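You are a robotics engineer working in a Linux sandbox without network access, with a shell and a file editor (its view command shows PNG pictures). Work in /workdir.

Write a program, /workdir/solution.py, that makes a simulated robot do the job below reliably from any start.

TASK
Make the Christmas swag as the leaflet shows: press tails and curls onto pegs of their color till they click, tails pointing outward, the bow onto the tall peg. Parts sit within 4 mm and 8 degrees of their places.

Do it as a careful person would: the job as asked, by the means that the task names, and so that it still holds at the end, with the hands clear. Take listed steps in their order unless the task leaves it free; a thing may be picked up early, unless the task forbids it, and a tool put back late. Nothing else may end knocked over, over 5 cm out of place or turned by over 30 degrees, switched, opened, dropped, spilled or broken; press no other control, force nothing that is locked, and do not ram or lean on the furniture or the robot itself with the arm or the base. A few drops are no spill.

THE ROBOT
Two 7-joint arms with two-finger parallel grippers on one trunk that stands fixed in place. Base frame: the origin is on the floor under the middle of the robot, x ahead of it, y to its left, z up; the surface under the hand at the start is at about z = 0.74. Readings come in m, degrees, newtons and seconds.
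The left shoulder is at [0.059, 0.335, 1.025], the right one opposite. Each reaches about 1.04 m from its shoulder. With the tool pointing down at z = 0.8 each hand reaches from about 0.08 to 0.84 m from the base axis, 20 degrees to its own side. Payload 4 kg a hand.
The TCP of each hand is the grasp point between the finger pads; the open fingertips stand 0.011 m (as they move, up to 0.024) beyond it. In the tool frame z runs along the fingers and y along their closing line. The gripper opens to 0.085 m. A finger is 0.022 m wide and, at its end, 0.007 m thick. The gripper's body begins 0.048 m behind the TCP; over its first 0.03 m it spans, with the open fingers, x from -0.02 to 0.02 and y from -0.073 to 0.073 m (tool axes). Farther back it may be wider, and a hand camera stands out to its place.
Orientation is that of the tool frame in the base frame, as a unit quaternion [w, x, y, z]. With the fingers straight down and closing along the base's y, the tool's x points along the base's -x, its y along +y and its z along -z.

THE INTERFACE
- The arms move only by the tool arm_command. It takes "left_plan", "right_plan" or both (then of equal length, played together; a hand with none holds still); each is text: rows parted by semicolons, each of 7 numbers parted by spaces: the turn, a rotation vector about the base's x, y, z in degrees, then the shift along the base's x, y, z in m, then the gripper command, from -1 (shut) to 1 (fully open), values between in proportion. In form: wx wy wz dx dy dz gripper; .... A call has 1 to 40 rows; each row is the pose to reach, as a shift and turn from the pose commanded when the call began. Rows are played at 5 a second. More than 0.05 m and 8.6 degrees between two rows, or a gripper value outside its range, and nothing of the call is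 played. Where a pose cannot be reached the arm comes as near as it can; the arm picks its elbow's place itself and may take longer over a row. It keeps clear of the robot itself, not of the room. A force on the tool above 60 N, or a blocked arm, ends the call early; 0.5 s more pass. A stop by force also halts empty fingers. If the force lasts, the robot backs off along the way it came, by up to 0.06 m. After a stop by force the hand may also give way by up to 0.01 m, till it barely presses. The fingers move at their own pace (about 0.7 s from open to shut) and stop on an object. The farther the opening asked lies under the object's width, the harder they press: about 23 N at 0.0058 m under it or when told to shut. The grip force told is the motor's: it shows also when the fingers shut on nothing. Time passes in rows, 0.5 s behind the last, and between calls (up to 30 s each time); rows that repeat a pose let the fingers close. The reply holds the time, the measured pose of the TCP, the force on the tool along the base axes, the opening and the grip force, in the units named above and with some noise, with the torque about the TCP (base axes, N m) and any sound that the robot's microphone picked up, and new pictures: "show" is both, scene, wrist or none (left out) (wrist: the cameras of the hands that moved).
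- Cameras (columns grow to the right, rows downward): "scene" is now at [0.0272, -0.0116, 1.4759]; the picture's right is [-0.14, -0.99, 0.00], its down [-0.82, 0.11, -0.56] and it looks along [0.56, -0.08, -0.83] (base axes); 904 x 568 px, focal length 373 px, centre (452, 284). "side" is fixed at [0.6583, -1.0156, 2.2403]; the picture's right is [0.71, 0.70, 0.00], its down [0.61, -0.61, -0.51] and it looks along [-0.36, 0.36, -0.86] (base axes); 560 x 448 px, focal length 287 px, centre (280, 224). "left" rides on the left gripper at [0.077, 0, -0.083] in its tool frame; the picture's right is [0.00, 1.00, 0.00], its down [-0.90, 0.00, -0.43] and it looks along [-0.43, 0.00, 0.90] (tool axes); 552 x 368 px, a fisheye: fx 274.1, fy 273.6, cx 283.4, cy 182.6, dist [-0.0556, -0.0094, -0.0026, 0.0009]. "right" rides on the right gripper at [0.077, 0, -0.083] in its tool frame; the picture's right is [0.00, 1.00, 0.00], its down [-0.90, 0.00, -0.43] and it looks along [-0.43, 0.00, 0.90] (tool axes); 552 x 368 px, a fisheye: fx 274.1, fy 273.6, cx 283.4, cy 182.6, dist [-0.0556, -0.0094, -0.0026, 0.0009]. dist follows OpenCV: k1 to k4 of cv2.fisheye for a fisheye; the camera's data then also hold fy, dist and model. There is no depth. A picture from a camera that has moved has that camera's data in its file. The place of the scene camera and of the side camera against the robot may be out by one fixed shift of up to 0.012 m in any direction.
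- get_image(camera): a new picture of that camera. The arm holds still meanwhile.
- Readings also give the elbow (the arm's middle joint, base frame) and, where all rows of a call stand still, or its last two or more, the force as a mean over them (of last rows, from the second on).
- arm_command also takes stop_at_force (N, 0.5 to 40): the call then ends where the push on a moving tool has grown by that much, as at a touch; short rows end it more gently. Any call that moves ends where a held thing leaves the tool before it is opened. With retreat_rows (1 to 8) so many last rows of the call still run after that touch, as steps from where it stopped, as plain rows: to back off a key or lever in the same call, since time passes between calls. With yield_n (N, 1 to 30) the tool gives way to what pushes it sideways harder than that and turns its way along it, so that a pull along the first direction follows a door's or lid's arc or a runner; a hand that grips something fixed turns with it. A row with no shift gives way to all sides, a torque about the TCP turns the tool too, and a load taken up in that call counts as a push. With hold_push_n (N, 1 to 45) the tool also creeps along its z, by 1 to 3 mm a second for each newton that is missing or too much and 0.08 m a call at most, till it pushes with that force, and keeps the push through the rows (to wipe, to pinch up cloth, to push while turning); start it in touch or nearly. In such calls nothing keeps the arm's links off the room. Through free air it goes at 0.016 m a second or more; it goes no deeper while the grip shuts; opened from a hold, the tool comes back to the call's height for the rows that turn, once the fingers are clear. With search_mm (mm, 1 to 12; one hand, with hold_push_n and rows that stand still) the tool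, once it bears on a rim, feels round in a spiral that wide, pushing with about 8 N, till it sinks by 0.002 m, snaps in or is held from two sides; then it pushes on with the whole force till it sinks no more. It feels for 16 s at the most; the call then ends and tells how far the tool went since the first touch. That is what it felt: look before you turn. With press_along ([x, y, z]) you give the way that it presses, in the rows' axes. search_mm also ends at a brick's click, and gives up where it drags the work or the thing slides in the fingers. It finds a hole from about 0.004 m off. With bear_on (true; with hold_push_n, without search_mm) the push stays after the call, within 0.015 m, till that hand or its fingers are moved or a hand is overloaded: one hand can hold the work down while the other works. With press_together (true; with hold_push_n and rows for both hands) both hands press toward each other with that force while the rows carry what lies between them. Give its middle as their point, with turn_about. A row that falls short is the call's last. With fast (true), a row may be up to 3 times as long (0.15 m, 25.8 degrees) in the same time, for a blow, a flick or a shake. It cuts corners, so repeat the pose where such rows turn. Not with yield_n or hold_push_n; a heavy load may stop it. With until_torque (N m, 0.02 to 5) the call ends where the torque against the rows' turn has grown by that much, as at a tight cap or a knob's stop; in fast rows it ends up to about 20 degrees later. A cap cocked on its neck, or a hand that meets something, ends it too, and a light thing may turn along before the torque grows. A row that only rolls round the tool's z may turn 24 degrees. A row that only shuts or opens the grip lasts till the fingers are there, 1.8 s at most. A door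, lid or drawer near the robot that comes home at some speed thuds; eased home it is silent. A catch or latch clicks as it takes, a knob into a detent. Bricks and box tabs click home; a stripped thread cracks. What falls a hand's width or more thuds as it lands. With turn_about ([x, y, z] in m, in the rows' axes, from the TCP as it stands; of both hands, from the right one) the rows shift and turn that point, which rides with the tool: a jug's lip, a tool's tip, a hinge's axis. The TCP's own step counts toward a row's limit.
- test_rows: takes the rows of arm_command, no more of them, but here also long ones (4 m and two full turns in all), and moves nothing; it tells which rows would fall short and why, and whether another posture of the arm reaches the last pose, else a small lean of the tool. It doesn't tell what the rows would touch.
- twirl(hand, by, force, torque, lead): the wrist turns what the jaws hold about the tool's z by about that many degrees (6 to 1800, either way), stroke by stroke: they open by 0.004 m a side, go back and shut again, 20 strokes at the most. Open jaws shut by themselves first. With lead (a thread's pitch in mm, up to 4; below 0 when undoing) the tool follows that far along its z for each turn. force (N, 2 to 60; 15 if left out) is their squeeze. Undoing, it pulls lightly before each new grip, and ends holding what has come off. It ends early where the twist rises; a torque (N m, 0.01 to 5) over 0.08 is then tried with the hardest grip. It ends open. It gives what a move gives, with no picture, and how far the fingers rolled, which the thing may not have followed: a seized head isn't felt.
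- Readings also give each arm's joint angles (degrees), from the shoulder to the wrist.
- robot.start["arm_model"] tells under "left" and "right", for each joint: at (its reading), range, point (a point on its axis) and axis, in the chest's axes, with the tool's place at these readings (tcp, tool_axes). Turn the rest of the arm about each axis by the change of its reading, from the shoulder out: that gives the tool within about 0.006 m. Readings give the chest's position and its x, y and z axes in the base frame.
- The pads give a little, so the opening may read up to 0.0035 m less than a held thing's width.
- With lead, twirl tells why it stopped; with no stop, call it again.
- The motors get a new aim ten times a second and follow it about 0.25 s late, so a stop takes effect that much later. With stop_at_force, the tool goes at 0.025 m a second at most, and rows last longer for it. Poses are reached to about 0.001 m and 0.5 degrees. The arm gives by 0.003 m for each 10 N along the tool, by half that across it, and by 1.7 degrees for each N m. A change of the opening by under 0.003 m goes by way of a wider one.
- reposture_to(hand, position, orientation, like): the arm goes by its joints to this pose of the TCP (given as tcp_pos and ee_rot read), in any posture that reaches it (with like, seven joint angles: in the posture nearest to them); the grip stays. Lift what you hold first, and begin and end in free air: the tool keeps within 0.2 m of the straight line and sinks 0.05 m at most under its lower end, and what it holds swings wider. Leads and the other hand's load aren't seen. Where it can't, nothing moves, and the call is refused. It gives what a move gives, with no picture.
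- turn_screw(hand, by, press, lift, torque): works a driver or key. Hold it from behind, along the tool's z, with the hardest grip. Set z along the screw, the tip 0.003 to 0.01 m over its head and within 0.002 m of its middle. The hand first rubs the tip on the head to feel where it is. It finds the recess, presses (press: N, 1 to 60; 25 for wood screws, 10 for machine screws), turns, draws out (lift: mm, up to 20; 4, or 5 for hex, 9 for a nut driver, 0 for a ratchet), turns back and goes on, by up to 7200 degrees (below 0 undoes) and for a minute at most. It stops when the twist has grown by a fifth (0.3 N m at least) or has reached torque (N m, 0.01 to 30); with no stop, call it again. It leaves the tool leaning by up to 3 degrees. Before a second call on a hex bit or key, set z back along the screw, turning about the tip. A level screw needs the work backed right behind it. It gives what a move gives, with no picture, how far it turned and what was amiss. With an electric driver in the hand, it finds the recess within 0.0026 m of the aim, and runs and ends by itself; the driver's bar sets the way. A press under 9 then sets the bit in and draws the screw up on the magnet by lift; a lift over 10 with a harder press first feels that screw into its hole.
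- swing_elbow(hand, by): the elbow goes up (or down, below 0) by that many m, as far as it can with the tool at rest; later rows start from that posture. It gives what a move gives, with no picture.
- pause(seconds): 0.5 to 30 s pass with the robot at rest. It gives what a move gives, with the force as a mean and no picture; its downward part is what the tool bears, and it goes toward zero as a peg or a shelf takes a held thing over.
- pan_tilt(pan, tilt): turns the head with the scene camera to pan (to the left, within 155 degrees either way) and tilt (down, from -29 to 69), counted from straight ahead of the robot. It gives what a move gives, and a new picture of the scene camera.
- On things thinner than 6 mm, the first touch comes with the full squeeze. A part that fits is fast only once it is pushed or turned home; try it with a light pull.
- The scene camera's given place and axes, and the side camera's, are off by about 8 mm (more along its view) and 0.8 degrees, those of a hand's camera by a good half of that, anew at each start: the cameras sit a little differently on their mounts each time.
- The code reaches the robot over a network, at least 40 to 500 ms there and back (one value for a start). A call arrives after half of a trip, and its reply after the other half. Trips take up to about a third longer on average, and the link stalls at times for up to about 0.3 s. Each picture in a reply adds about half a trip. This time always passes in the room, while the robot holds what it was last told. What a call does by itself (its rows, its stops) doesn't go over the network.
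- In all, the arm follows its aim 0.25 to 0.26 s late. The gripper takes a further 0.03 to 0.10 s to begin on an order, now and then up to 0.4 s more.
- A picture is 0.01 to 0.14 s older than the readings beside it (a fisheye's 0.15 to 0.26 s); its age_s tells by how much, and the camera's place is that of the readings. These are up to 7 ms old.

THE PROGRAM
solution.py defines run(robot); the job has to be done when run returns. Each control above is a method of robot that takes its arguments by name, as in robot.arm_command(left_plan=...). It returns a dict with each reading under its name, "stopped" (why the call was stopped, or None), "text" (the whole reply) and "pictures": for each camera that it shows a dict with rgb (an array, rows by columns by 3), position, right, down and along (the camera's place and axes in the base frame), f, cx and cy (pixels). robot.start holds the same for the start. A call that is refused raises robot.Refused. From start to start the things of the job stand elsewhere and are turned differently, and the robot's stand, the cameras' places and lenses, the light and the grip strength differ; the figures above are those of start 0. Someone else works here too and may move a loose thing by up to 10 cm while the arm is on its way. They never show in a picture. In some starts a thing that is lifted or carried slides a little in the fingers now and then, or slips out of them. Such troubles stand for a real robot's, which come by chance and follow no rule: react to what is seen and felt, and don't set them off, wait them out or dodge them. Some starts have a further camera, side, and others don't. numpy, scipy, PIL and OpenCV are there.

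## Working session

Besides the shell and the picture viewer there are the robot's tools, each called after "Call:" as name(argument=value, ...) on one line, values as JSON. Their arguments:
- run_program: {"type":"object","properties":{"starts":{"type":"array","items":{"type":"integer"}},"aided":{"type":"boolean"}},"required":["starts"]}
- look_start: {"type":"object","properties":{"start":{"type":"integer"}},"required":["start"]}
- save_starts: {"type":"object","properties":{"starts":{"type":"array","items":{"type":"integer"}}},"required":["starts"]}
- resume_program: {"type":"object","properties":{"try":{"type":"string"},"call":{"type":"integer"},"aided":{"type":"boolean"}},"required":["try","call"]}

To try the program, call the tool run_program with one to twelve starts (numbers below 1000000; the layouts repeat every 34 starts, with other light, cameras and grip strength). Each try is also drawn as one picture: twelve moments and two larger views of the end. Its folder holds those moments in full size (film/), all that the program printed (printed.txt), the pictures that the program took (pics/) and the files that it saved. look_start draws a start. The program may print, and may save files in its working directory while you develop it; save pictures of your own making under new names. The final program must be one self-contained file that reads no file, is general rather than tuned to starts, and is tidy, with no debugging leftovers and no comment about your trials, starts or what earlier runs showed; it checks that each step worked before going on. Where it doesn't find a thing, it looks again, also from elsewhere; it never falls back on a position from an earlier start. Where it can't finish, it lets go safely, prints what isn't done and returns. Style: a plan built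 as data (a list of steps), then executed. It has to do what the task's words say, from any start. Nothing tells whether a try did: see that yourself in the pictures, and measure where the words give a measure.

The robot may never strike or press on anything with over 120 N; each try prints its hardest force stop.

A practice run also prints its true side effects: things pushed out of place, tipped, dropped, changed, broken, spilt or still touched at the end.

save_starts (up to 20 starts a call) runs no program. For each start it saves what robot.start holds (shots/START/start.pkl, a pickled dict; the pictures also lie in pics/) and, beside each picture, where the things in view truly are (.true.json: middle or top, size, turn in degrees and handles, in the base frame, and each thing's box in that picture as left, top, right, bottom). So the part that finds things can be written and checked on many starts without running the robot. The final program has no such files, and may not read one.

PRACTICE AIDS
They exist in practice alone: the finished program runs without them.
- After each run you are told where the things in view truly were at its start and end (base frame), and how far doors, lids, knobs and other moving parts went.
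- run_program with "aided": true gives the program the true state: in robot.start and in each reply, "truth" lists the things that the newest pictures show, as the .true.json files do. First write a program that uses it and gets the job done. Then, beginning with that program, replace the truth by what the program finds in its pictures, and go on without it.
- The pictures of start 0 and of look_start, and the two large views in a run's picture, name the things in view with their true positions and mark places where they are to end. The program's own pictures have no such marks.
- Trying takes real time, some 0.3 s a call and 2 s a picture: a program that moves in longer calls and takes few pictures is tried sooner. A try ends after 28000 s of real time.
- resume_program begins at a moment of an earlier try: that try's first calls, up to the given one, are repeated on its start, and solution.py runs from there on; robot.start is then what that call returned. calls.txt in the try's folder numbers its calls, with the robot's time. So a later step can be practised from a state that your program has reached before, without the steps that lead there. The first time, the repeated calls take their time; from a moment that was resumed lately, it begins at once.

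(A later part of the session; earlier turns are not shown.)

```bash
cd /workdir; cat src/p4_world.py
```

```text
# ---------------------------------------------------------------- parts and ways to grip them

# A grip's pose is that of the tool in the part's axes. The fingers come at it opened by spread more than its width.
Grip = namedtuple("Grip", "pose width spread cost")
Kind = namedtuple("Kind", [
    "bulk", "middle", "radius",
    "turns",     # the turns about its axis with which it may sit on a peg
    "least",     # the lowest score at which it counts as seen
    "grips",
    "rescues",   # further grips, just good enough to lift it out of a tight place
    "rests",     # the attitudes in which it lies on a bare table, upright first
    "tumbles",   # attitudes in which it may lean on other things
    "rightings"  # tilts from which it falls upright when it is let go
])


def toward(z, yaw, lean, back, aside=0.0):
    """The tool, pointing at this height on a part's axis, with the TCP back from there and aside along its x."""
    return shift(z=z) @ turn(z=yaw) @ turn(y=lean) @ shift(aside, 0, back) @ DOWN


def end_to_end(length, back, spread, bearings):
    """Grips from the side that close along a part's axis."""
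    return [Grip(toward(length / 2, yaw, 90, back) @ turn(z=roll), length, spread, 4.0)
            for yaw in bearings for roll in (90, -90)]


def socket_grip(lean, yaw, spread, skew=0, raised=0.0, ahead=0.0):
    """Across a tail's socket from above, with the pads just short of the ribbon.

    A yaw of 180 puts the hand's camera on the ribbon's side, from where it sees the tail slide.
    Pads that close farther ahead, on the root of the ribbon, wedge the tail along till they reach the socket.
    """
    pose = shift(ahead + 0.003) @ toward(0.028, skew, lean, raised + 0.005 + 0.00026 * max(0, -lean), -0.011)
    return Grip(pose @ turn(z=yaw), 0.016, spread,
                (180 - yaw) / 45 + max(0, lean) / 40 + abs(skew) / 8 + 200 * (raised + ahead))


def tail_grips():
    """Across the socket's tube: from above, or from behind and below."""
    above = [socket_grip(lean, yaw, 0.024) for lean in range(-40, 41, 10) for yaw in (0, 180)]
    below = [Grip(toward(0.012, 0, lean, 0.0145) @ turn(z=yaw), 0.016, 0.024, 1.0)
             for lean in (*range(-210, -120, 15), *range(-120, -89, 5)) for yaw in (0, 180)]
    return above + below


def tail_rescues():
    ways = grid(range(-60, 46, 15), (0, 180))
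    narrow = [socket_grip(*way, 0.01, skew, raised)
              for way in ways for skew in range(-30, 31, 15) for raised in (0, 0.007, 0.014)]
    wedging = [socket_grip(*way, 2 * ahead + 0.02, raised=raised, ahead=ahead)
               for way in ways for ahead in (0.015, 0.028) for raised in (0, 0.007)]
    below = [Grip(toward(0.012, yaw, lean, back) @ turn(z=roll), 0.016, 0.01, 1 + 100 * back)
             for yaw in range(-60, 61, 30) for lean in range(-210, -74, 15) for back in (0.0145, 0.02)
             for roll in (0, 180)]
    return narrow + wedging + below + end_to_end(0.034, 0.0145, 0.014, range(45, 316, 15))


def curl_grips():
    """Round the rolls: at their top, or at their middle from the side. Between other curls, with the fingertips."""
    full = [Grip(toward(np.interp(abs(lean), [0, 45, 75], [0.072, 0.06, 0.052]), yaw, lean,
                        np.interp(abs(lean), [15, 75], [0, 0.006])), 0.052, 0.014, abs(wrapped(yaw, 90)) / 150)
            for lean in range(-120, 121, 15) for yaw in range(0, 360, 15)]
    return full + [Grip(toward(0.083, yaw, 0, 0), 0.052, 0.014, 1.5) for yaw in range(0, 360, 15)]


def curl_rescues():
    return [Grip(toward(z, yaw, lean, back), 0.052, 0.008, 1 + 100 * back)
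            for z in (0.026, 0.04, 0.055, 0.07) for back in (0.008, 0.016)
            for yaw in range(0, 360, 15) for lean in range(-165, 181, 15)
            if 0.016 < z + (back - 0.015) * np.cos(np.radians(lean)) < 0.074 and (abs(lean) > 45 or z > 0.06)
            and (abs(lean) < 135 or z < 0.03)] + end_to_end(0.078, 0.016, 0.007, range(0, 360, 15))


def bow_grips(leans, spread):
    """By the topmost loop, along it or across it."""
    return [Grip(toward(0.083, yaw, lean, 0.015 + 0.00015 * abs(lean)), 0.022 if yaw % 180 else 0.030, spread,
                 0.5 if yaw % 180 else 0.0) for lean in leans for yaw in range(0, 360, 90)]


def tipped(tilts, sides):
    return [turn(y=angle) @ turn(z=side) for angle in tilts for side in sides]


TAIL = Kind(TAIL_BULK, (0.043, 0, 0.02), 0.062, (0,), 0.6, tail_grips(), tail_rescues(),
            [np.eye(4), turn(y=169)], tipped((40, 90, 135), range(0, 360, 45)), (0, 40, 50, 58))
CURL = Kind(CURL_BULK, (0, 0, 0.045), 0.03, (0, 90, 180, 270), 0.55, curl_grips(), curl_rescues(),
            [np.eye(4), turn(y=90)], tipped((30, 60, 90, 120, 150, 180), (0, 45, 135)), (0,))
BOW = Kind(BOW_BULK, (0, 0, 0.05), 0.077, (0,), 0.6, bow_grips(range(-40, 41, 10), 0.022),
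           bow_grips(range(-60, 61, 10), 0.012), [np.eye(4)], tipped((25, 50), range(0, 360, 45)), (0,))
KINDS = {"dotted tail": TAIL, "striped tail": TAIL, "jute curl": CURL, "red curl": CURL, "bow": BOW}
PIN_GRIPS = [Grip(toward(0.027, yaw, 0, 0), 0.005, 0.015, 0.0) for yaw in (-90, 90)]


def laid(kind, attitude):
    """The pose in which a part, turned so, touches the level of the origin and has its middle above it."""
    return shift(*-carry(attitude, kind.middle)[:2], -carry(attitude, kind.bulk)[:, 2].min()) @ attitude


@dataclass(eq=False)
class Part:
    """A loose part; slant and score belong to the picture that gave its pose."""
    name: str
    pose: np.ndarray
    slant: float = 90.0
    score: float = 0.0

    @property
    def kind(self):
        return KINDS[self.name]

    @property
    def middle(self):
        return carry(self.pose, self.kind.middle)

    @property
    def bulk(self):
        return carry(self.pose, self.kind.bulk)

    @property
    def sure(self):
        return self.score > self.kind.least + 0.15

    def overlaps(self, other):
        return np.linalg.norm((self.middle - other.middle)[:2]) < 0.6 * (self.kind.radius + other.kind.radius)

    def coincides(self, other):
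        return np.linalg.norm(self.middle - other.middle) < 0.025


@dataclass
class Hold:
    """A part in the fingers: its pose in tool axes and how it looked when it was gripped."""
    name: str
    pose: np.ndarray
    width: float
    imprint: list = None

    @property
    def bulk(self):
        return carry(self.pose, KINDS[self.name].bulk[::7])

    def learn(self, view):
        """Take the first look at the part in the fingers, whose pads have centred and aligned its axis.

        Where the part's look says too little about how it sits, later pictures are compared with this one.
        """
        axis = self.pose[:3, 2]
        if abs(axis[1]) < 0.7:
            self.pose = turn(*np.degrees(np.cross(axis, unit(axis * (1, 0, 1))))) @ self.pose
            self.pose[1, 3] = 0
        kind, pose = KINDS[self.name], view.tool @ self.pose
        if kind is BOW or kind is TAIL and self.pose[0, 0] > 0.5 and self.pose[2, 2] < -0.5:
            self.follow(view)
        else:
            self.imprint = [Template(self.name, pose, view, blur, margin=0.0).as_seen(pose) for blur in (0.003, 0.0009)]

    def follow(self, view):
        """Find how the part sits in the fingers by now. False if it cannot be made out."""
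        pose = self.pose
        for stage, blur in enumerate((0.004, 0.002, 0.0009)):
            if self.imprint:
                template = self.imprint[stage > 0]
                template.view = view
            else:
                template = Template(self.name, view.tool @ pose, view, blur, margin=0.0)
            slid = in_fingers(pose)
            pose = slid(align([template], lambda values: view.tool @ slid(values), [1, 1, 0.3, 0.3]))
        before, after = template.scores(view.tool @ np.array([self.pose, pose]))[0]
        if after > max(0.45, before + 0.02):
            self.pose = pose
        return max(before, after) > 0.45


@lru_cache(None)
def hand_bulk(opening):
    return np.concatenate([box_points(box, 0.005) for box in hand_boxes(opening)]
                          + [box_points(box, 0.011) for box in WRIST_BOXES])


class Terrain:
    """The height of all that stands on or by the table, widened by each of a few margins."""
    CELL, CORNER, SHAPE = 0.002, np.array([-0.1, -1.1]), np.array([650, 1100])
    MARGINS = np.array([0.002, 0.004, 0.008, 0.014, 0.024])

    def __init__(self, points, table):
        self.heights = np.full(self.SHAPE, TABLE_Z, np.float32)
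        np.maximum.at(self.heights.ravel(), self.cells(points), np.float32(points[:, 2]))
        self.wall = table[1, 1] + WALL_GAP
        back, left = np.unravel_index(self.cells(table[1] + WALL_GAP - 0.008), self.SHAPE)
        self.heights[back:], self.heights[:, left:] = 2, 2
        layers = [self.heights]
        for size in 2 * np.int32(np.round(np.diff(self.MARGINS, prepend=0) / self.CELL)) + 1:
            layers.append(cv2.dilate(layers[-1], cv2.getStructuringElement(cv2.MORPH_ELLIPSE, (size, size))))
        self.widened = [layer.ravel() for layer in layers[1:]]

    def cells(self, points):
        rows, columns = (np.int32((points[..., k] - self.CORNER[k]) / self.CELL).clip(0, self.SHAPE[k] - 1)
                         for k in (0, 1))
        return rows * self.SHAPE[1] + columns

    def under(self, poses, bulk):
        """The cells under the bulk's points at each pose, and the heights of these points."""
        points = (np.float32(poses[:, :3, :3]) @ np.float32(bulk.T) + np.float32(poses[:, :3, 3:])).swapaxes(1, 2)
        return self.cells(points), points[..., 2]

    def intrusion(self, poses, bulk):
        """For each pose, the summed depth of those points of the bulk that lie inside something."""
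        cells, heights = self.under(poses, bulk)
        return np.maximum(self.heights.ravel()[cells] - heights, 0).sum(1)

    def room(self, poses, bulk, above=0.004):
        """For each pose, the widest margin that the bulk keeps to all sides while it stays above everything."""
        cells, heights = self.under(poses, bulk)
        floors = heights - above
        close = np.nonzero(self.widened[-1][cells] >= floors)
        room = np.full(len(poses), self.MARGINS[-1])
        for narrower, layer in zip([*self.MARGINS[-2::-1], 0], self.widened[::-1]):
            room[close[0][layer[cells[close]] >= floors[close]]] = narrower
        return room

    def hides(self, eye, points):
        along = points[:, None] + np.linspace(0.03, 0.7, 30)[:, None] * (eye - points)[:, None]
        return (self.heights.ravel()[self.cells(along)] > along[..., 2] + 0.012).any(1)


# ---------------------------------------------------------------- what is where

def gap_between(points, others):
    """How near two clouds of points come to each other, seen from above."""
    return cKDTree(others[:, :2]).query(points[:, :2])[0].min()


class Scene:
    """The table, the leaflet, the frame with its filled pegs and the loose parts, as last seen."""

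    def __init__(self, table, leaflet, frame):
        self.table, self.leaflet, self.frame, self.first_frame = table, leaflet, frame, frame
        self.filled, self.loose, self.bare_frame = (), [], look_of((), 0.0025)
        self.finders = [Finder(name, laid(kind, rest)) for name, kind in KINDS.items() for rest in kind.rests]

    def seat(self, peg):
        return self.frame @ seat_of(peg)

    def part_on(self, peg):
        return Part(PART_FOR[peg.colour], self.seat(peg))

    def seated(self):
        return [self.part_on(peg) for peg in self.filled]

    def free_pegs(self):
        return [peg for peg in PEGS if peg not in self.filled]

    def fill(self, peg):
        self.filled += (peg,)
        self.loose = [part for part in self.loose if self.peg_for(part)]

    def peg_for(self, part):
        return next((peg for peg in self.free_pegs() if PART_FOR[peg.colour] == part.name), None)

    def terrain(self, *without):
        """All obstacles but the given parts and pegs."""
        bulks = [carry(self.leaflet, LEAFLET_BULK), carry(self.frame, FRAME_BULK)]
        bulks += [part.bulk for part in self.loose + self.seated() if part not in without]
        bulks += [carry(self.frame @ shift(peg.x, peg.y), look_of(peg.colour, 0.0013)[:, :3])
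                  for peg in self.free_pegs() if peg not in without]
        return Terrain(np.concatenate(bulks), self.table)

    def on_frame(self, part):
        """Whether the part's lowest points are over the frame."""
        low = part.bulk[part.bulk[:, 2] < part.bulk[:, 2].min() + 0.004]
        return gap_between(low, carry(self.frame, FRAME_BULK[::5])) < 0.003

    def stands_free(self, part):
        return part.sure and tilt(part.pose) < 1 and abs(part.pose[2, 3] - TABLE_Z) < 0.001 and not self.on_frame(part)

    def blockers(self, peg):
        """The loose parts that lie on the frame or leave no room for the peg's part and the fingers."""
        seat = self.part_on(peg)
        return [part for part in self.loose if self.on_frame(part) or gap_between(part.bulk[::9], seat.bulk[::9]) < 0.008
                or gap_between(part.bulk[::9], seat.pose[None, :3, 3]) < 0.045]

    def crowding(self, least):
        """How far the frame has to come toward the robot till the parts on it keep this far from the leaflet."""
        terrain, ways = Terrain(carry(self.leaflet, LEAFLET_BULK), self.table), span(0, 0.12, 0.003)
        bulk = np.concatenate([self.part_on(peg).bulk[::9] for peg in self.free_pegs()])
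        return ways[np.argmax(terrain.room(np.array([shift(-way) for way in ways]), bulk) >= least)]

    def free_spots(self, kind, terrain):
        """Places on the table with room for a part and clear of all seats, the roomiest first."""
        free = np.zeros(terrain.SHAPE, np.uint8)
        rows, columns = np.unravel_index(terrain.cells(self.table), terrain.SHAPE)
        free[rows[0]:rows[1], columns[0]:columns[1]] = 1
        free[terrain.heights > TABLE_Z + 0.002] = 0
        for peg in self.free_pegs():
            seat = self.part_on(peg)
            free.ravel()[terrain.cells(np.concatenate([seat.bulk, carry(seat.pose, PEG_ROOM)]))] = 0
        room, spots = cv2.distanceTransform(free, cv2.DIST_L2, 5) * terrain.CELL, []
        while len(spots) < 20 and room.max() > kind.radius + 0.015:
            cell = np.unravel_index(room.argmax(), room.shape)
            spots.append(shift(*terrain.CORNER + np.multiply(cell, terrain.CELL), TABLE_Z))
            cv2.circle(room, (int(cell[1]), int(cell[0])), 45, 0, -1)
        return spots

    def learn_frame(self, views):
        """Take the colours of the bare frame from pictures of it."""
        flat = frame_outline(0.0025, 0.012)
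        own = np.c_[flat, np.full(len(flat), 0.005)]
        points, colours = carry(self.frame, own), []
        for view in views:
            pixels = view.project(points)
            poor = ~view.seen(pixels) | (view.slant(points) > 55)
            colours.append(np.ma.array(view.lookup(view.rgb, pixels), mask=np.repeat(poor, 3)))
        self.bare_frame = np.c_[own, np.ma.median(np.ma.stack(colours), 0).filled(0.7)]

    def backed(self, view, parts=()):
        """The view, with the leaflet masked, against the frame, the parts that it bears and the given loose ones."""
        view = view.without([carry(self.leaflet, tile) for tile in LEAFLET_TILES])
        looks = [placed(look_of(part.name, 0.0025), part.pose) for part in [*self.seated(), *parts]]
        return view.against(np.concatenate([placed(self.bare_frame, self.frame), *looks]), self.table)

    @staticmethod
    def sighting(name, pose, views, blurs=(0.004, 0.002), free=False):
        pose, score, share = settle(name, pose, views, blurs, free=free)
        part = Part(name, pose, score=score if share > 0.6 else 0.0)
        part.slant = views[0].slant(part.middle)
        return part

    @staticmethod
    def in_view(part, view):
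        return view.slant(part.middle) < 40 and view.seen(view.project(part.bulk[::50])).mean() > 0.85

    def observe(self, view):
        """Bring the list of loose parts up to date with one picture."""
        backed = self.backed(view)
        checked = [part for part in self.loose if self.in_view(part, backed)]
        for part in checked:
            seen = self.sighting(part.name, part.pose, [backed])
            if seen.score < part.kind.least - 0.15:
                self.loose.remove(part)
            elif seen.slant <= part.slant or apart(seen.pose, part.pose) > 0.008 or not seen.sure:
                part.pose, part.slant, part.score = seen.pose, seen.slant, seen.score
        sure = [part for part in checked if part.sure and part in self.loose]
        backed, needed = self.backed(view, sure), {PART_FOR[peg.colour] for peg in self.free_pegs()}
        sightings = [self.sighting(finder.name, pose, [backed]) for finder in self.finders if finder.name in needed
                     for pose in finder.candidates(backed, view.eye, self.table, 0.35)[:6]
                     if self.in_view(Part(finder.name, pose), backed)]
        for seen in sorted(sightings, key=lambda part: -part.score):
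            self.enter(seen, sure)

    def enter(self, seen, apart_from, allowance=0.0):
        """Put a sighting in the place of what was known there, if it is better; it may touch the parts named."""
        rivals = [part for part in self.loose if part.coincides(seen) or part.overlaps(seen) and part not in apart_from]
        if (seen.score > max([seen.kind.least - allowance] + [part.score for part in rivals])
                and not any(seen.coincides(part) for part in self.seated())):
            self.loose = [part for part in self.loose if part not in rivals] + [seen]

    def oddities(self, view, least):
        """The places in view whose colour nothing known explains, the oddest first."""
        backed, offsets = self.backed(view, self.loose), span(-0.2, 0.2, 0.005)
        places = grid(view.eye[0] + offsets, view.eye[1] + offsets, [TABLE_Z + 0.025]).reshape(len(offsets), -1, 3)
        pixels, blur = view.project(places), 0.008 * view.focal[0] / (view.eye[2] - TABLE_Z)
        shown, odd = (view.lookup(one.feature_image(blur), pixels) * (0.5, 1, 1) for one in (view, backed))
        odd = np.linalg.norm(odd, axis=-1) - 0.5 * np.linalg.norm(shown - odd, axis=-1)
        odd *= backed.seen(pixels) & (view.slant(places) < 33)
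        peaks = (odd == ndimage.maximum_filter(odd, 21)) & (odd > least)
        return list(places[peaks][np.argsort(-odd[peaks])])

    def identify(self, names, point, views):
        """Enter the part near point that explains the views best, however it lies. The first view is from above."""
        known = [part for part in self.loose if part.sure]
        views = [self.backed(view, known) for view in views]
        resting, guesses = [], []
        for name in names:
            kind = KINDS[name]
            for index, attitude in enumerate(kind.rests + kind.tumbles):
                poses = Finder(name, laid(kind, attitude), size=80).candidates(views[0], point, self.table, 0.2)
                for pose in [pose for pose in poses if np.hypot(*(Part(name, pose).middle - point)[:2]) < 0.075][:2]:
                    if index < len(kind.rests):
                        resting.append(self.sighting(name, pose, views))
                    sight = views[0].eye - Part(name, pose).middle
                    raised = np.array([shift(*sight * height / sight[2]) @ pose for height in span(0, 0.08, 0.01)])
                    scores = sum(Template(name, raised[3], view, 0.005).scores(raised)[0] for view in views)
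                    guesses.append((scores.max(), name, raised[scores.argmax()]))
        leaning = [self.sighting(name, pose, views, (0.005, 0.003, 0.002), free=True)
                   for _, name, pose in sorted(guesses, key=lambda guess: -guess[0])[:6]]
        resting = [part for part in resting if not self.on_frame(part)]
        if leaning:
            self.enter(max(resting + leaning, key=lambda part: part.score + 0.04 * (part in resting)), known, 0.1)

    def named(self, name):
        return [part for part in self.loose if part.name == name]

    def successor(self, part):
        """The loose part of the same name that is now where this one was, or None."""
        near = [other for other in self.named(part.name) if apart(shift(*other.middle), shift(*part.middle)) < 0.05]
        return min(near, key=lambda other: np.linalg.norm(other.middle - part.middle), default=None)

    def shortage(self):
        """The names of the parts that are still needed but not known."""
        needed = Counter(PART_FOR[peg.colour] for peg in self.free_pegs())
        return needed - Counter(part.name for part in self.loose)

    def pegs_in(self, view):
        """The pegs that this view should show, bare or by a tail's cap, and where it does (None if it does not)."""
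        terrain, rim = self.terrain(*PEGS), lathe([(0.014, DISC_Z), (0.014, DISC_Z + 0.001)], 0.006)
        places = {}
        for peg in PEGS:
            capped = peg in self.filled and self.part_on(peg).kind is TAIL
            if capped or peg not in self.filled and peg.colour != "tall":
                pose = self.frame @ shift(peg.x, peg.y) @ turn(z=peg.heading)
                outline = carry(pose, rim + (0, 0, 0.034 * capped))
                if (view.slant(pose[:3, 3]) < 48 and view.seen(view.project(outline)).all()
                        and not terrain.hides(view.eye, outline).any()):
                    places[peg] = locate_peg(view, peg.colour + " cap" * capped, pose)
        return places

    def follow_frame(self, view, focus):
        """Fit the frame to the pegs in view, the bare ones near the focus peg (if any) above all.

        True if the pegs are about where they were, False if not, None if too few are in view to tell.
        """
        places = self.pegs_in(view)
        seen = {peg: place for peg, place in places.items() if place is not None}
        if focus not in seen and len(seen) < 2 and len(places) < 3:
            return None
        if len(seen) < 0.5 * len(places):
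            return False
        own, moved = np.array([(peg.x, peg.y, 0) for peg in seen]), on_table(self.frame)
        doubt = np.array([[0.0004 + 0.0006 * (peg in self.filled)
                           + 0.003 * (np.hypot(peg.x - focus.x, peg.y - focus.y) if focus else 0.2)] for peg in seen])

        def misfit(values):
            return np.r_[((carry(moved(values), own) - list(seen.values())) / doubt).ravel(), values[2]]

        self.frame = moved(least_squares(misfit, np.zeros(3), loss="soft_l1").x)
        return True


# ---------------------------------------------------------------- planning

CARRY_Z = TABLE_Z + 0.115
RELEASE = 0.007
Transfer = namedtuple("Transfer", "cost arm grip goal")
NO_TRANSFER = Transfer(np.inf, None, None, None)


def cost_of(transfer):
    return transfer.cost


def load_of(arm):
    """The hand and what it holds, as points in tool axes."""
    hand = hand_bulk(round(max(arm.opening, arm.asked), 3))
    return hand if arm.hold is None else np.concatenate([hand, arm.hold.bulk])


def lifted(stances, load):
    """The stances, raised as far as it takes to bring the load over all parts."""
    stances = np.array(stances, float, ndmin=2)
    stances[:, 2] += np.maximum(0, CARRY_Z - stances[:, 2] - (poses_of(stances)[:, 2, :3] @ load.T).min(1))
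    return stances


class Access:
    """What it costs an arm to take each of the grips on a part at one pose, to pick it up or to let it go.

    The room round the hand is costly to check, so it is added to a grip's cost only on demand.
    """

    def __init__(self, arm, grips, pose, terrain, picking=False, surcharge=0.0):
        self.arm, self.grips, self.pose, self.terrain = arm, grips, pose, terrain
        self.hands = pose @ np.array([grip.pose for grip in grips])
        self.widths = np.array([grip.width + (grip.spread if picking else RELEASE) for grip in grips])
        stances = arm.in_range(stances_of(self.hands))
        self.yaws, self.checked = stances[:, 3], np.zeros(len(grips), bool)
        strain = np.maximum(*(arm.strain(stances + (0, 0, z, 0, 0, 0), terrain.wall) for z in (0, 0.12)))
        self.costs = (surcharge + strain + np.where(abs(stances[:, 5]) > 40, np.inf, abs(stances[:, 5]) / 30)
                      + 3 * (abs(stances[:, None] - arm.spoilt) < (0.01, 0.01, 0.01, 20, 8, 8)).all(2).sum(1))
        if picking:
            self.costs += [grip.cost for grip in grips]

    def check(self, indices=None, daring=False):
        """Add the cost of the room round the hand. If daring, the fingers may graze things, at a price."""
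        indices = np.arange(len(self.grips)) if indices is None else indices
        indices = indices[~self.checked[indices] & np.isfinite(self.costs[indices])]
        for width in set(self.widths[indices]):
            some = indices[self.widths[indices] == width]
            room = self.terrain.room(self.hands[some], hand_bulk(width))
            grazing = 7 + 100 * self.terrain.intrusion(self.hands[some], hand_bulk(width)) if daring else np.inf
            self.costs[some] += np.where(room > 0, np.interp(room, self.terrain.MARGINS, [4, 2, 0.8, 0.3, 0]), grazing)
        self.checked[indices] = True
        return self

    def cheapest(self):
        return Transfer(self.costs.min(), self.arm, self.grips[self.costs.argmin()], self.pose)


def best_transfer(picks, goals):
    """The cheapest way in which one arm, with one grip, serves one of the picks and one of the goals."""
    best = NO_TRANSFER
    for pick in picks:
        for goal in [goal for goal in goals if goal.arm is pick.arm]:
            while True:
                totals = pick.costs + goal.costs + abs(pick.yaws - goal.yaws) / 400
                order = np.argsort(totals)[:12]
                order = order[totals[order] < best.cost]
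                if not len(order):
                    break
                if pick.checked[order[0]] and goal.checked[order[0]]:
                    best = Transfer(totals[order[0]], pick.arm, pick.grips[order[0]], goal.pose)
                    break
                pick.check(order)
                goal.check(order)
    return best


def find_route(arm, goal, terrain):
    """Stances that lead from where the arm is to goal, over everything: straight if may be, else by a hub.

    None if there is no such way.
    """
    load = load_of(arm)
    start, end = lifted([arm.stance, goal], load)
    ways = [[start, end]]
    for x, y in grid([0.38, 0.48, 0.58], arm.side * span(-0.1, 0.5, 0.1)):
        first, middle, last = lifted([(x, y, 0.9, yaw, 0, 0) for yaw in np.linspace(start[3], end[3], 3)], load)
        ways += [[start, middle, end], [start, first, last, end]]
    least = min(0.014, *terrain.room(poses_of([start, end]), load, 0.012))
    for route in sorted((lifted(line_through(way), load) for way in ways), key=len):
        if (np.isfinite(arm.strain(route[:-1], terrain.wall)).all()
                and terrain.room(poses_of(route), load, 0.012).min() >= least):
            return line_through([arm.stance, start, *route, goal], 0.049, 8.0)
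    return None


def find_viewpoint(arm, point, radius, terrain, near, height=0.24, slant=0, bearing=None):
    """A stance like near from which the hand's camera sees a ball of this radius at about this slant and bearing."""
    load, outlook = load_of(arm), arm.outlook()
    offsets = span(-0.18, 0.18, 0.03)
    choices = grid(point[0] + offsets, point[1] + offsets, [TABLE_Z + height],
                   near[3] + np.array([0, 25, -25, 60, -60, 120, -120, 180]), [near[4], 0, 13, 26, 40], [0])
    choices[:, :3] -= poses_of(choices)[:, :3, :3] @ arm.camera[:3, 3]
    choices = arm.in_range(choices)
    costs = arm.strain(choices, terrain.wall) / 2 + abs(choices - near)[:, 3:5].sum(1) / 80
    choices, costs = lifted(choices[np.isfinite(costs)], load[::5]), costs[np.isfinite(costs)]
    poses = poses_of(choices)
    lines = point - (poses @ arm.camera)[:, :3, 3]
    pixels = outlook.project(((point - poses[:, :3, 3])[:, None] @ poses[:, :3, :3])[:, 0])
    leeway = outlook.lookup(cv2.distanceTransform(np.uint8(outlook.clear), cv2.DIST_L2, 5), pixels)
    costs += np.maximum(0, outlook.focal[0] * radius / np.linalg.norm(lines, axis=1) + 14 - leeway) / 6
    if bearing is None:
        costs += abs(angle_between(lines, np.array([0, 0, -1])) - slant) / 8
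    else:
        costs += angle_between(lines, -(turn(z=bearing) @ turn(y=slant))[:3, 2]) / 6
    for index in np.argsort(costs)[:400]:
        if np.isfinite(arm.strain(choices[index], terrain.wall)[0]) and terrain.room(poses[[index]], load, 0.012) >= 0.014:
            return choices[index]
    raise Setback(f"no viewpoint for the {arm.name} hand")
```

```bash
cd /workdir; cat src/p1_shapes.py; head -c 1500 src/p0_maps.py
```

```text
# Heights over the table, in m.
TABLE_Z = 0.74
TABLE_SIZE = np.array([0.70, 1.39])
WALL_GAP = 0.02
DISC_Z = 0.008
PIN_LENGTH = 0.011
LEAFLET_LEAN = 29.0
SEAT_Z = {"green": DISC_Z, "white": DISC_Z, "tan": DISC_Z, "red": DISC_Z, "tall": 0.036}

# The pegs in the frame's own axes (x runs to the tip), each with the heading that the leaflet
# gives the part on it.
Peg = namedtuple("Peg", "colour x y heading")
PEGS = [Peg(colour, x / 1000, y / 1000, heading) for colour, places in {
    "green": [(-170, 123.3, 80), (-170, -123.3, -80), (105, 58.6, 80), (105, -58.6, -80)],
    "white": [(-220, 0, 180), (-47, 94.4, 80), (-47, -94.4, -80), (220, 0, 0)],
    "tan": [(-55, 0, 0), (20, 0, 0), (95, 0, 0), (162, 0, 0)],
    "red": [(-85, 76, 0), (-85, -76, 0), (-15, 61, 0), (-15, -61, 0), (55, 56, 0), (55, -56, 0)],
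    "tall": [(-160, 0, 0)],
}.items() for x, y, heading in places]
PART_FOR = {"green": "dotted tail", "white": "striped tail", "tan": "jute curl", "red": "red curl", "tall": "bow"}

# Colours, as shares of the table's white.
PALETTE = {
    "r": (0.64, 0.16, 0.16), "d": (0.43, 0.09, 0.10), "w": (0.86, 0.81, 0.83),
    "g": (0.43, 0.49, 0.27), "l": (0.54, 0.66, 0.34), "t": (0.70, 0.58, 0.49),
    "_": (1.0, 1.0, 1.0), "a": (0.80, 0.80, 0.80), "k": (0.42, 0.40, 0.40),
    "f": (0.78, 0.58, 0.55), "m": (0.40, 0.24, 0.22),
    "j": (0.43, 0.30, 0.26), "p": (0.58, 0.35, 0.32), "s": (0.63, 0.51, 0.48), "b": (0.55, 0.44, 0.37),
    "e": (0.54, 0.19, 0.15), "o": (0.44, 0.30, 0.20), "i": (0.42, 0.27, 0.24), "v": (0.43, 0.37, 0.26),
}
PLASTIC = (0.13, 0.23, 0.16)
PEG_COLOURS = {"green": (0.45, 0.75, 0.22), "white": (1.0, 1.0, 1.0), "tan": (0.85, 0.65, 0.35),
               "red": (0.95, 0.18, 0.15), "tall": PLASTIC}


# ---------------------------------------------------------------- poses (4 x 4 matrices)

def shift(x=0.0, y=0.0, z=0.0):
    pose = np.eye(4)
    pose[:3, 3] = x, y, z
    return pose


def turn(x=0.0, y=0.0, z=0.0):
    """The turn by a rotation vector given in degrees."""
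    pose = np.eye(4)
    pose[:3, :3] = cv2.Rodrigues(np.radians([x, y, z]))[0]
    return pose


def carry(pose, points):
    return np.asarray(points) @ pose[:3, :3].T + pose[:3, 3]


def carry_each(poses, points):
    return (poses[:, :3, :3] @ points.T + poses[:, :3, 3:]).swapaxes(1, 2)


def unit(vectors):
    return vectors / (np.linalg.norm(vectors, axis=-1, keepdims=True) + 1e-12)


def angle_between(one, other):
    return np.degrees(np.arccos(np.clip((unit(one) * unit(other)).sum(-1), -1, 1)))


def heading(pose):
    return np.degrees(np.arctan2(pose[1, 0], pose[0, 0]))


def tilt(pose):
    return np.degrees(np.arccos(np.clip(pose[2, 2], -1, 1)))


def apart(one, other):
    return np.linalg.norm(one[:2, 3] - other[:2, 3])


def wrapped(angle, period=360):
    return (angle + period / 2) % period - period / 2


# ---------------------------------------------------------------- what the things look like

def span(low, high, step):
    return np.linspace(low, high, max(2, int(np.ceil(abs(high - low) / step)) + 1))


def grid(*axes):
    return np.stack(np.meshgrid(*axes, indexing="ij"), -1).reshape(-1, len(axes))


def lathe(profile, step):
    """Points on the surface of revolution through the (radius, height) pairs of profile."""
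    rings = []
    for start, end in zip(profile, profile[1:]):
        for radius, z in np.linspace(start, end, len(span(0, np.hypot(*np.subtract(end, start)), step))):
            angle = span(0, 2 * np.pi, step / max(radius, step))[:-1]
            rings.append(np.c_[radius * np.cos(angle), radius * np.sin(angle), np.full(len(angle), z)])
    return np.concatenate(rings)


def painted(points, colour):
    return np.c_[points, np.broadcast_to(colour, points.shape)]


def placed(look, pose):
    return np.c_[carry(pose, look[:, :3]), look[:, 3:]]


def letters(text):
    return np.array([list(row) for row in text.split()])


def nearest_of(mask):
    return tuple(ndimage.distance_transform_edt(~mask, return_distances=False, return_indices=True))


def sheet(cells, pitch, step):
    """Turn a letter map into flat points about its middle, with their colours."""
    filled = cells != "."
    colours = np.array([[PALETTE[c.lower()] for c in row] for row in cells[nearest_of(filled)]])
    middle = (np.array(cells.shape) - 1) / 2
    places = grid(*(span(-0.5, size - 0.5, step / pitch) for size in cells.shape))
    places = places[ndimage.map_coordinates(filled * 1.0, places.T, order=1, mode="grid-constant") > 0.45]
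    colour = [ndimage.map_coordinates(colours[..., c], places.T, order=1, mode="nearest") for c in range(3)]
    return (places - middle) * pitch, np.transpose(colour)


def tail_look(text, step):
    flat, colour = sheet(letters(text), 0.0025, step)
    flat[:, 0] += 0.0475
    arch = np.interp(np.hypot(*flat.T), [0.012, 0.035, 0.05, 0.065, 0.08, 0.1],
                     [0.028, 0.031, 0.029, 0.023, 0.014, 0.003])
    return np.concatenate([
        np.c_[flat, arch, colour],
        painted(lathe([(0, 0), (0.008, 0), (0.008, 0.02)], step), PLASTIC),
        painted(lathe([(0.0085, 0.02), (0.0085, 0.032), (0.007, 0.032)], step), (0.18, 0.36, 0.2)),
        painted(lathe([(0.0068, 0.033), (0.0068, 0.034), (0, 0.034)], step), (0.77, 0.22, 0.24))])


def curl_look(bands, inside, rims, step):
    """A round foot and four banded rolls that lean outward, two of them a little higher."""
    pieces = [painted(lathe([(0, 0), (0.017, 0), (0.017, 0.003), (0.0065, 0.003), (0.0065, 0.014)], step), PLASTIC)]
    for corner, top, rim in zip([(1, 1), (-1, 1), (-1, -1), (1, -1)], 2 * (0.0775, 0.069), 2 * rims):
        profile = [(0.006, 0.012), (0.012, 0.028), (0.0145, 0.048), (0.0155, top - 0.004)]
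        wall = lathe(profile, step)
        band = np.int32(np.interp(wall[:, 2], [0.012, top - 0.004], [0, len(bands) - 0.01]))
        roll = np.concatenate([painted(wall, np.array([PALETTE[c] for c in bands])[band]),
                               painted(lathe([(radius - 0.0025, z) for radius, z in profile], step), PALETTE[inside]),
                               painted(lathe([profile[-1], (0.0155, top), (0.0105, top)], step), PALETTE[rim])])
        slope = 0.0124 * np.array(corner) / (top - 0.008)
        roll[:, :3] += np.c_[np.outer(roll[:, 2] - 0.008, slope), -roll[:, :2] @ slope]
        pieces.append(roll)
    return np.concatenate(pieces)


def bow_look(step):
    """Capitals in the bow's map are the upper loops; the lower ones run on beneath them."""
    cells = letters(BOW_MAP)
    upper = np.char.isupper(cells)
    flat, colour = sheet(np.where(upper, cells[nearest_of(np.char.islower(cells))], cells), 0.003, step)
    lower = np.c_[flat, np.interp(np.hypot(*flat.T), [0, 0.055, 0.07, 0.08], [0.03, 0.042, 0.039, 0.03]), colour]
    flat, colour = sheet(np.where(upper, cells, "."), 0.003, step)
    z = np.interp(np.hypot(*flat.T), [0.015, 0.04, 0.055], [0.06, 0.073, 0.066])
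    knot = (abs(flat[:, 0]) < 0.011) & (abs(flat[:, 1]) < 0.015)
    z[knot] = 0.076 + 0.013 * np.sqrt(1 - (flat[knot, 0] / 0.0115) ** 2)
    return np.concatenate([lower, np.c_[flat, z, colour]])


def leaflet_look(step):
    """The printed face; the origin is the middle of its lower edge."""
    flat, colour = sheet(letters(LEAFLET_MAP), 0.01, step)
    face = np.c_[np.zeros(len(flat)), -flat[:, 1], 0.15 - flat[:, 0]]
    return np.c_[carry(turn(y=LEAFLET_LEAN), face), colour]


def frame_outline(step, margin=0.0):
    flat = grid(span(-0.236 - margin, 0.243 + margin, step), span(-0.152 - margin, 0.152 + margin, step))
    return flat[abs(flat[:, 1]) < margin + np.interp(flat[:, 0], [-0.236, 0.243], [0.152, 0.034])]


def peg_look(colour, step):
    seat = SEAT_Z[colour]
    post = [(0.006, DISC_Z), (0.006, seat - 0.003), (0.009, seat - 0.003), (0.009, seat), (0.003, seat)]
    return np.concatenate([
        painted(lathe([(0.013, DISC_Z - 0.003), (0.013, DISC_Z), (0.0109, DISC_Z)], step), PLASTIC),
        painted(lathe([(0.0102, DISC_Z), (0.003, DISC_Z)] + (post if seat > DISC_Z else []), step),
                PEG_COLOURS[colour]),
        painted(lathe([(0.0023, seat), (0.0023, seat + PIN_LENGTH), (0, seat + PIN_LENGTH)], step), PALETTE["w"])])


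def seat_of(peg):
    """The pose, in the frame's axes, of a part that sits on this peg."""
    return shift(peg.x, peg.y, SEAT_Z[peg.colour]) @ turn(z=peg.heading)


def cap_look(colour, step):
    """What shows where a peg is when a tail sits on it."""
    look = look_of(PART_FOR[colour], step)
    return placed(look[np.hypot(look[:, 0], look[:, 1]) < 0.016], shift(z=DISC_Z))


def frame_look(filled, step):
    flat = frame_outline(step)
    pieces = [painted(np.c_[flat, np.full(len(flat), 0.002)], PALETTE["f"])]
    pieces += [peg_look(peg.colour, step) + (peg.x, peg.y, 0, 0, 0, 0) for peg in PEGS]
    return np.concatenate(pieces + [placed(look_of(PART_FOR[peg.colour], step), seat_of(peg)) for peg in filled])


@lru_cache(None)
def look_of(name, step):
    """A thing's surface as rows of x, y, z, red, green, blue, about step apart.

    The frame goes by the tuple of its pegs that already bear a part.
    """
    if isinstance(name, tuple):
        return frame_look(name, step)
    if name in PEG_COLOURS:
        return peg_look(name, step)
    return {"dotted tail": partial(tail_look, DOTTED_MAP),
            "striped tail": partial(tail_look, STRIPED_MAP),
            "jute curl": partial(curl_look, "jjjjjjjppsp", "j", "bb"),
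            "red curl": partial(curl_look, "eeeooeeeooe", "i", "ev"),
            "green cap": partial(cap_look, "green"), "white cap": partial(cap_look, "white"),
            "bow": bow_look, "leaflet": leaflet_look}[name](step)


# ---------------------------------------------------------------- the room that things take up

def drums(*sizes):
    """Points on upright drums, each given as (x, y, radius, bottom, top)."""
    return np.concatenate([lathe([(0, low), (radius, low), (radius, top), (0, top)], 0.0014) + (x, y, 0)
                           for x, y, radius, low, top in sizes])


def leaflet_bulk():
    flat = grid(span(-0.004, 0.19, 0.0014), span(-0.212, 0.212, 0.0014))
    return np.c_[flat, np.clip((flat[:, 0] + 0.004) / np.tan(np.radians(LEAFLET_LEAN)), 0, 0.265)]


def leaflet_tiles():
    """The corners of small pieces that make up the leaflet's face."""
    return [carry(turn(y=LEAFLET_LEAN), grid([0], [y, y + 0.054], [z, z + 0.062]))
            for y, z in grid(np.arange(-4, 4) * 0.054, np.arange(5) * 0.062 - 0.005)]


def frame_bulk():
    flat = frame_outline(0.0014)
    return np.concatenate([np.c_[flat, np.full(len(flat), 0.005)], drums((-0.24, 0, 0.02, 0, 0.005))])


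LEAFLET_BULK, LEAFLET_TILES, FRAME_BULK = leaflet_bulk(), leaflet_tiles(), frame_bulk()
PEG_ROOM = drums((0, 0, 0.045, 0, PIN_LENGTH))
TAIL_BULK = np.concatenate([drums((0, 0, 0.009, 0, 0.034)), look_of("dotted tail", 0.0013)[:, :3] + (0, 0, 0.001)])
CURL_BULK = drums((0, 0, 0.017, 0, 0.014), (0, 0, 0.026, 0.014, 0.078))
BOW_BULK = drums((0, 0, 0.016, 0, 0.093), (0, 0, 0.077, 0.008, 0.048), (0, 0, 0.055, 0.048, 0.074))
DOTTED_MAP = """
....................................................
.......................r....r.......................
......................ggrrrggg......................
.....................gggggggrgg.....................
....................gggrrggrrrgg....................
...................gggrrgggrrrggg...................
..................ggggrrggggrrrggg..................
.................grrgrrggggggrrgrrgg................
................rrrrggggggggggggrrrr................
...............rrrrggggggggggggggrrrr...............
.............grrrrrggggrrggrrggggrrrrrg.............
............ggrrrrggggrrrggrrrggggrrrrgg............
...........ggrrrrgggggrrrggrrrgggggrrrrgg...........
..........ggggggggrrggrrrggrrrggrrgggggggg..........
.........ggggggggrrrggrrrggrrrrgrrrrggggggg.........
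........ggggggggrrrrggrrrggrrrggrrrrrggggggg........
.......ggggggggrrrrrggrrrgggrrggrrrrrgggggggg.......
......gggggggggrrrrrggrrggggrgggrrrrrggggggggg......
.....gggrrrrgggrrrrrggggggggggggrrrrrgggrrrrggg.....
.....grrrrrrggggrrrggggggggggggggrrrggggrrrrrrg.....
....ggrrrrrrggggggggggggggggggggggggggggrrrrrrrg....
....grrrrrrrggggggggggggggggggggggggggggrrrrrrrg....
...ggrrrrrrggggggggrggggggggggggrggggggggrrrrrrgg...
...ggrrrrrgggrggggrrrrggg..ggggrrrggggrgggrrrrrgg...
...ggggggggrrrrgggrrrrggg..gggrrrrgggrrrrggggggggg..
..ggggggggrrrrrggrrrrrggg..gggrrrrrggrrrrrgggggggg..
..ggggggggrrrrrrgrrrrrrgg..ggrrrrrrgrrrrrrrggggggg..
..gggggg.grrrrrrgrrrrrrgg...ggrrrrrgrrrrrrr.gggggg..
```

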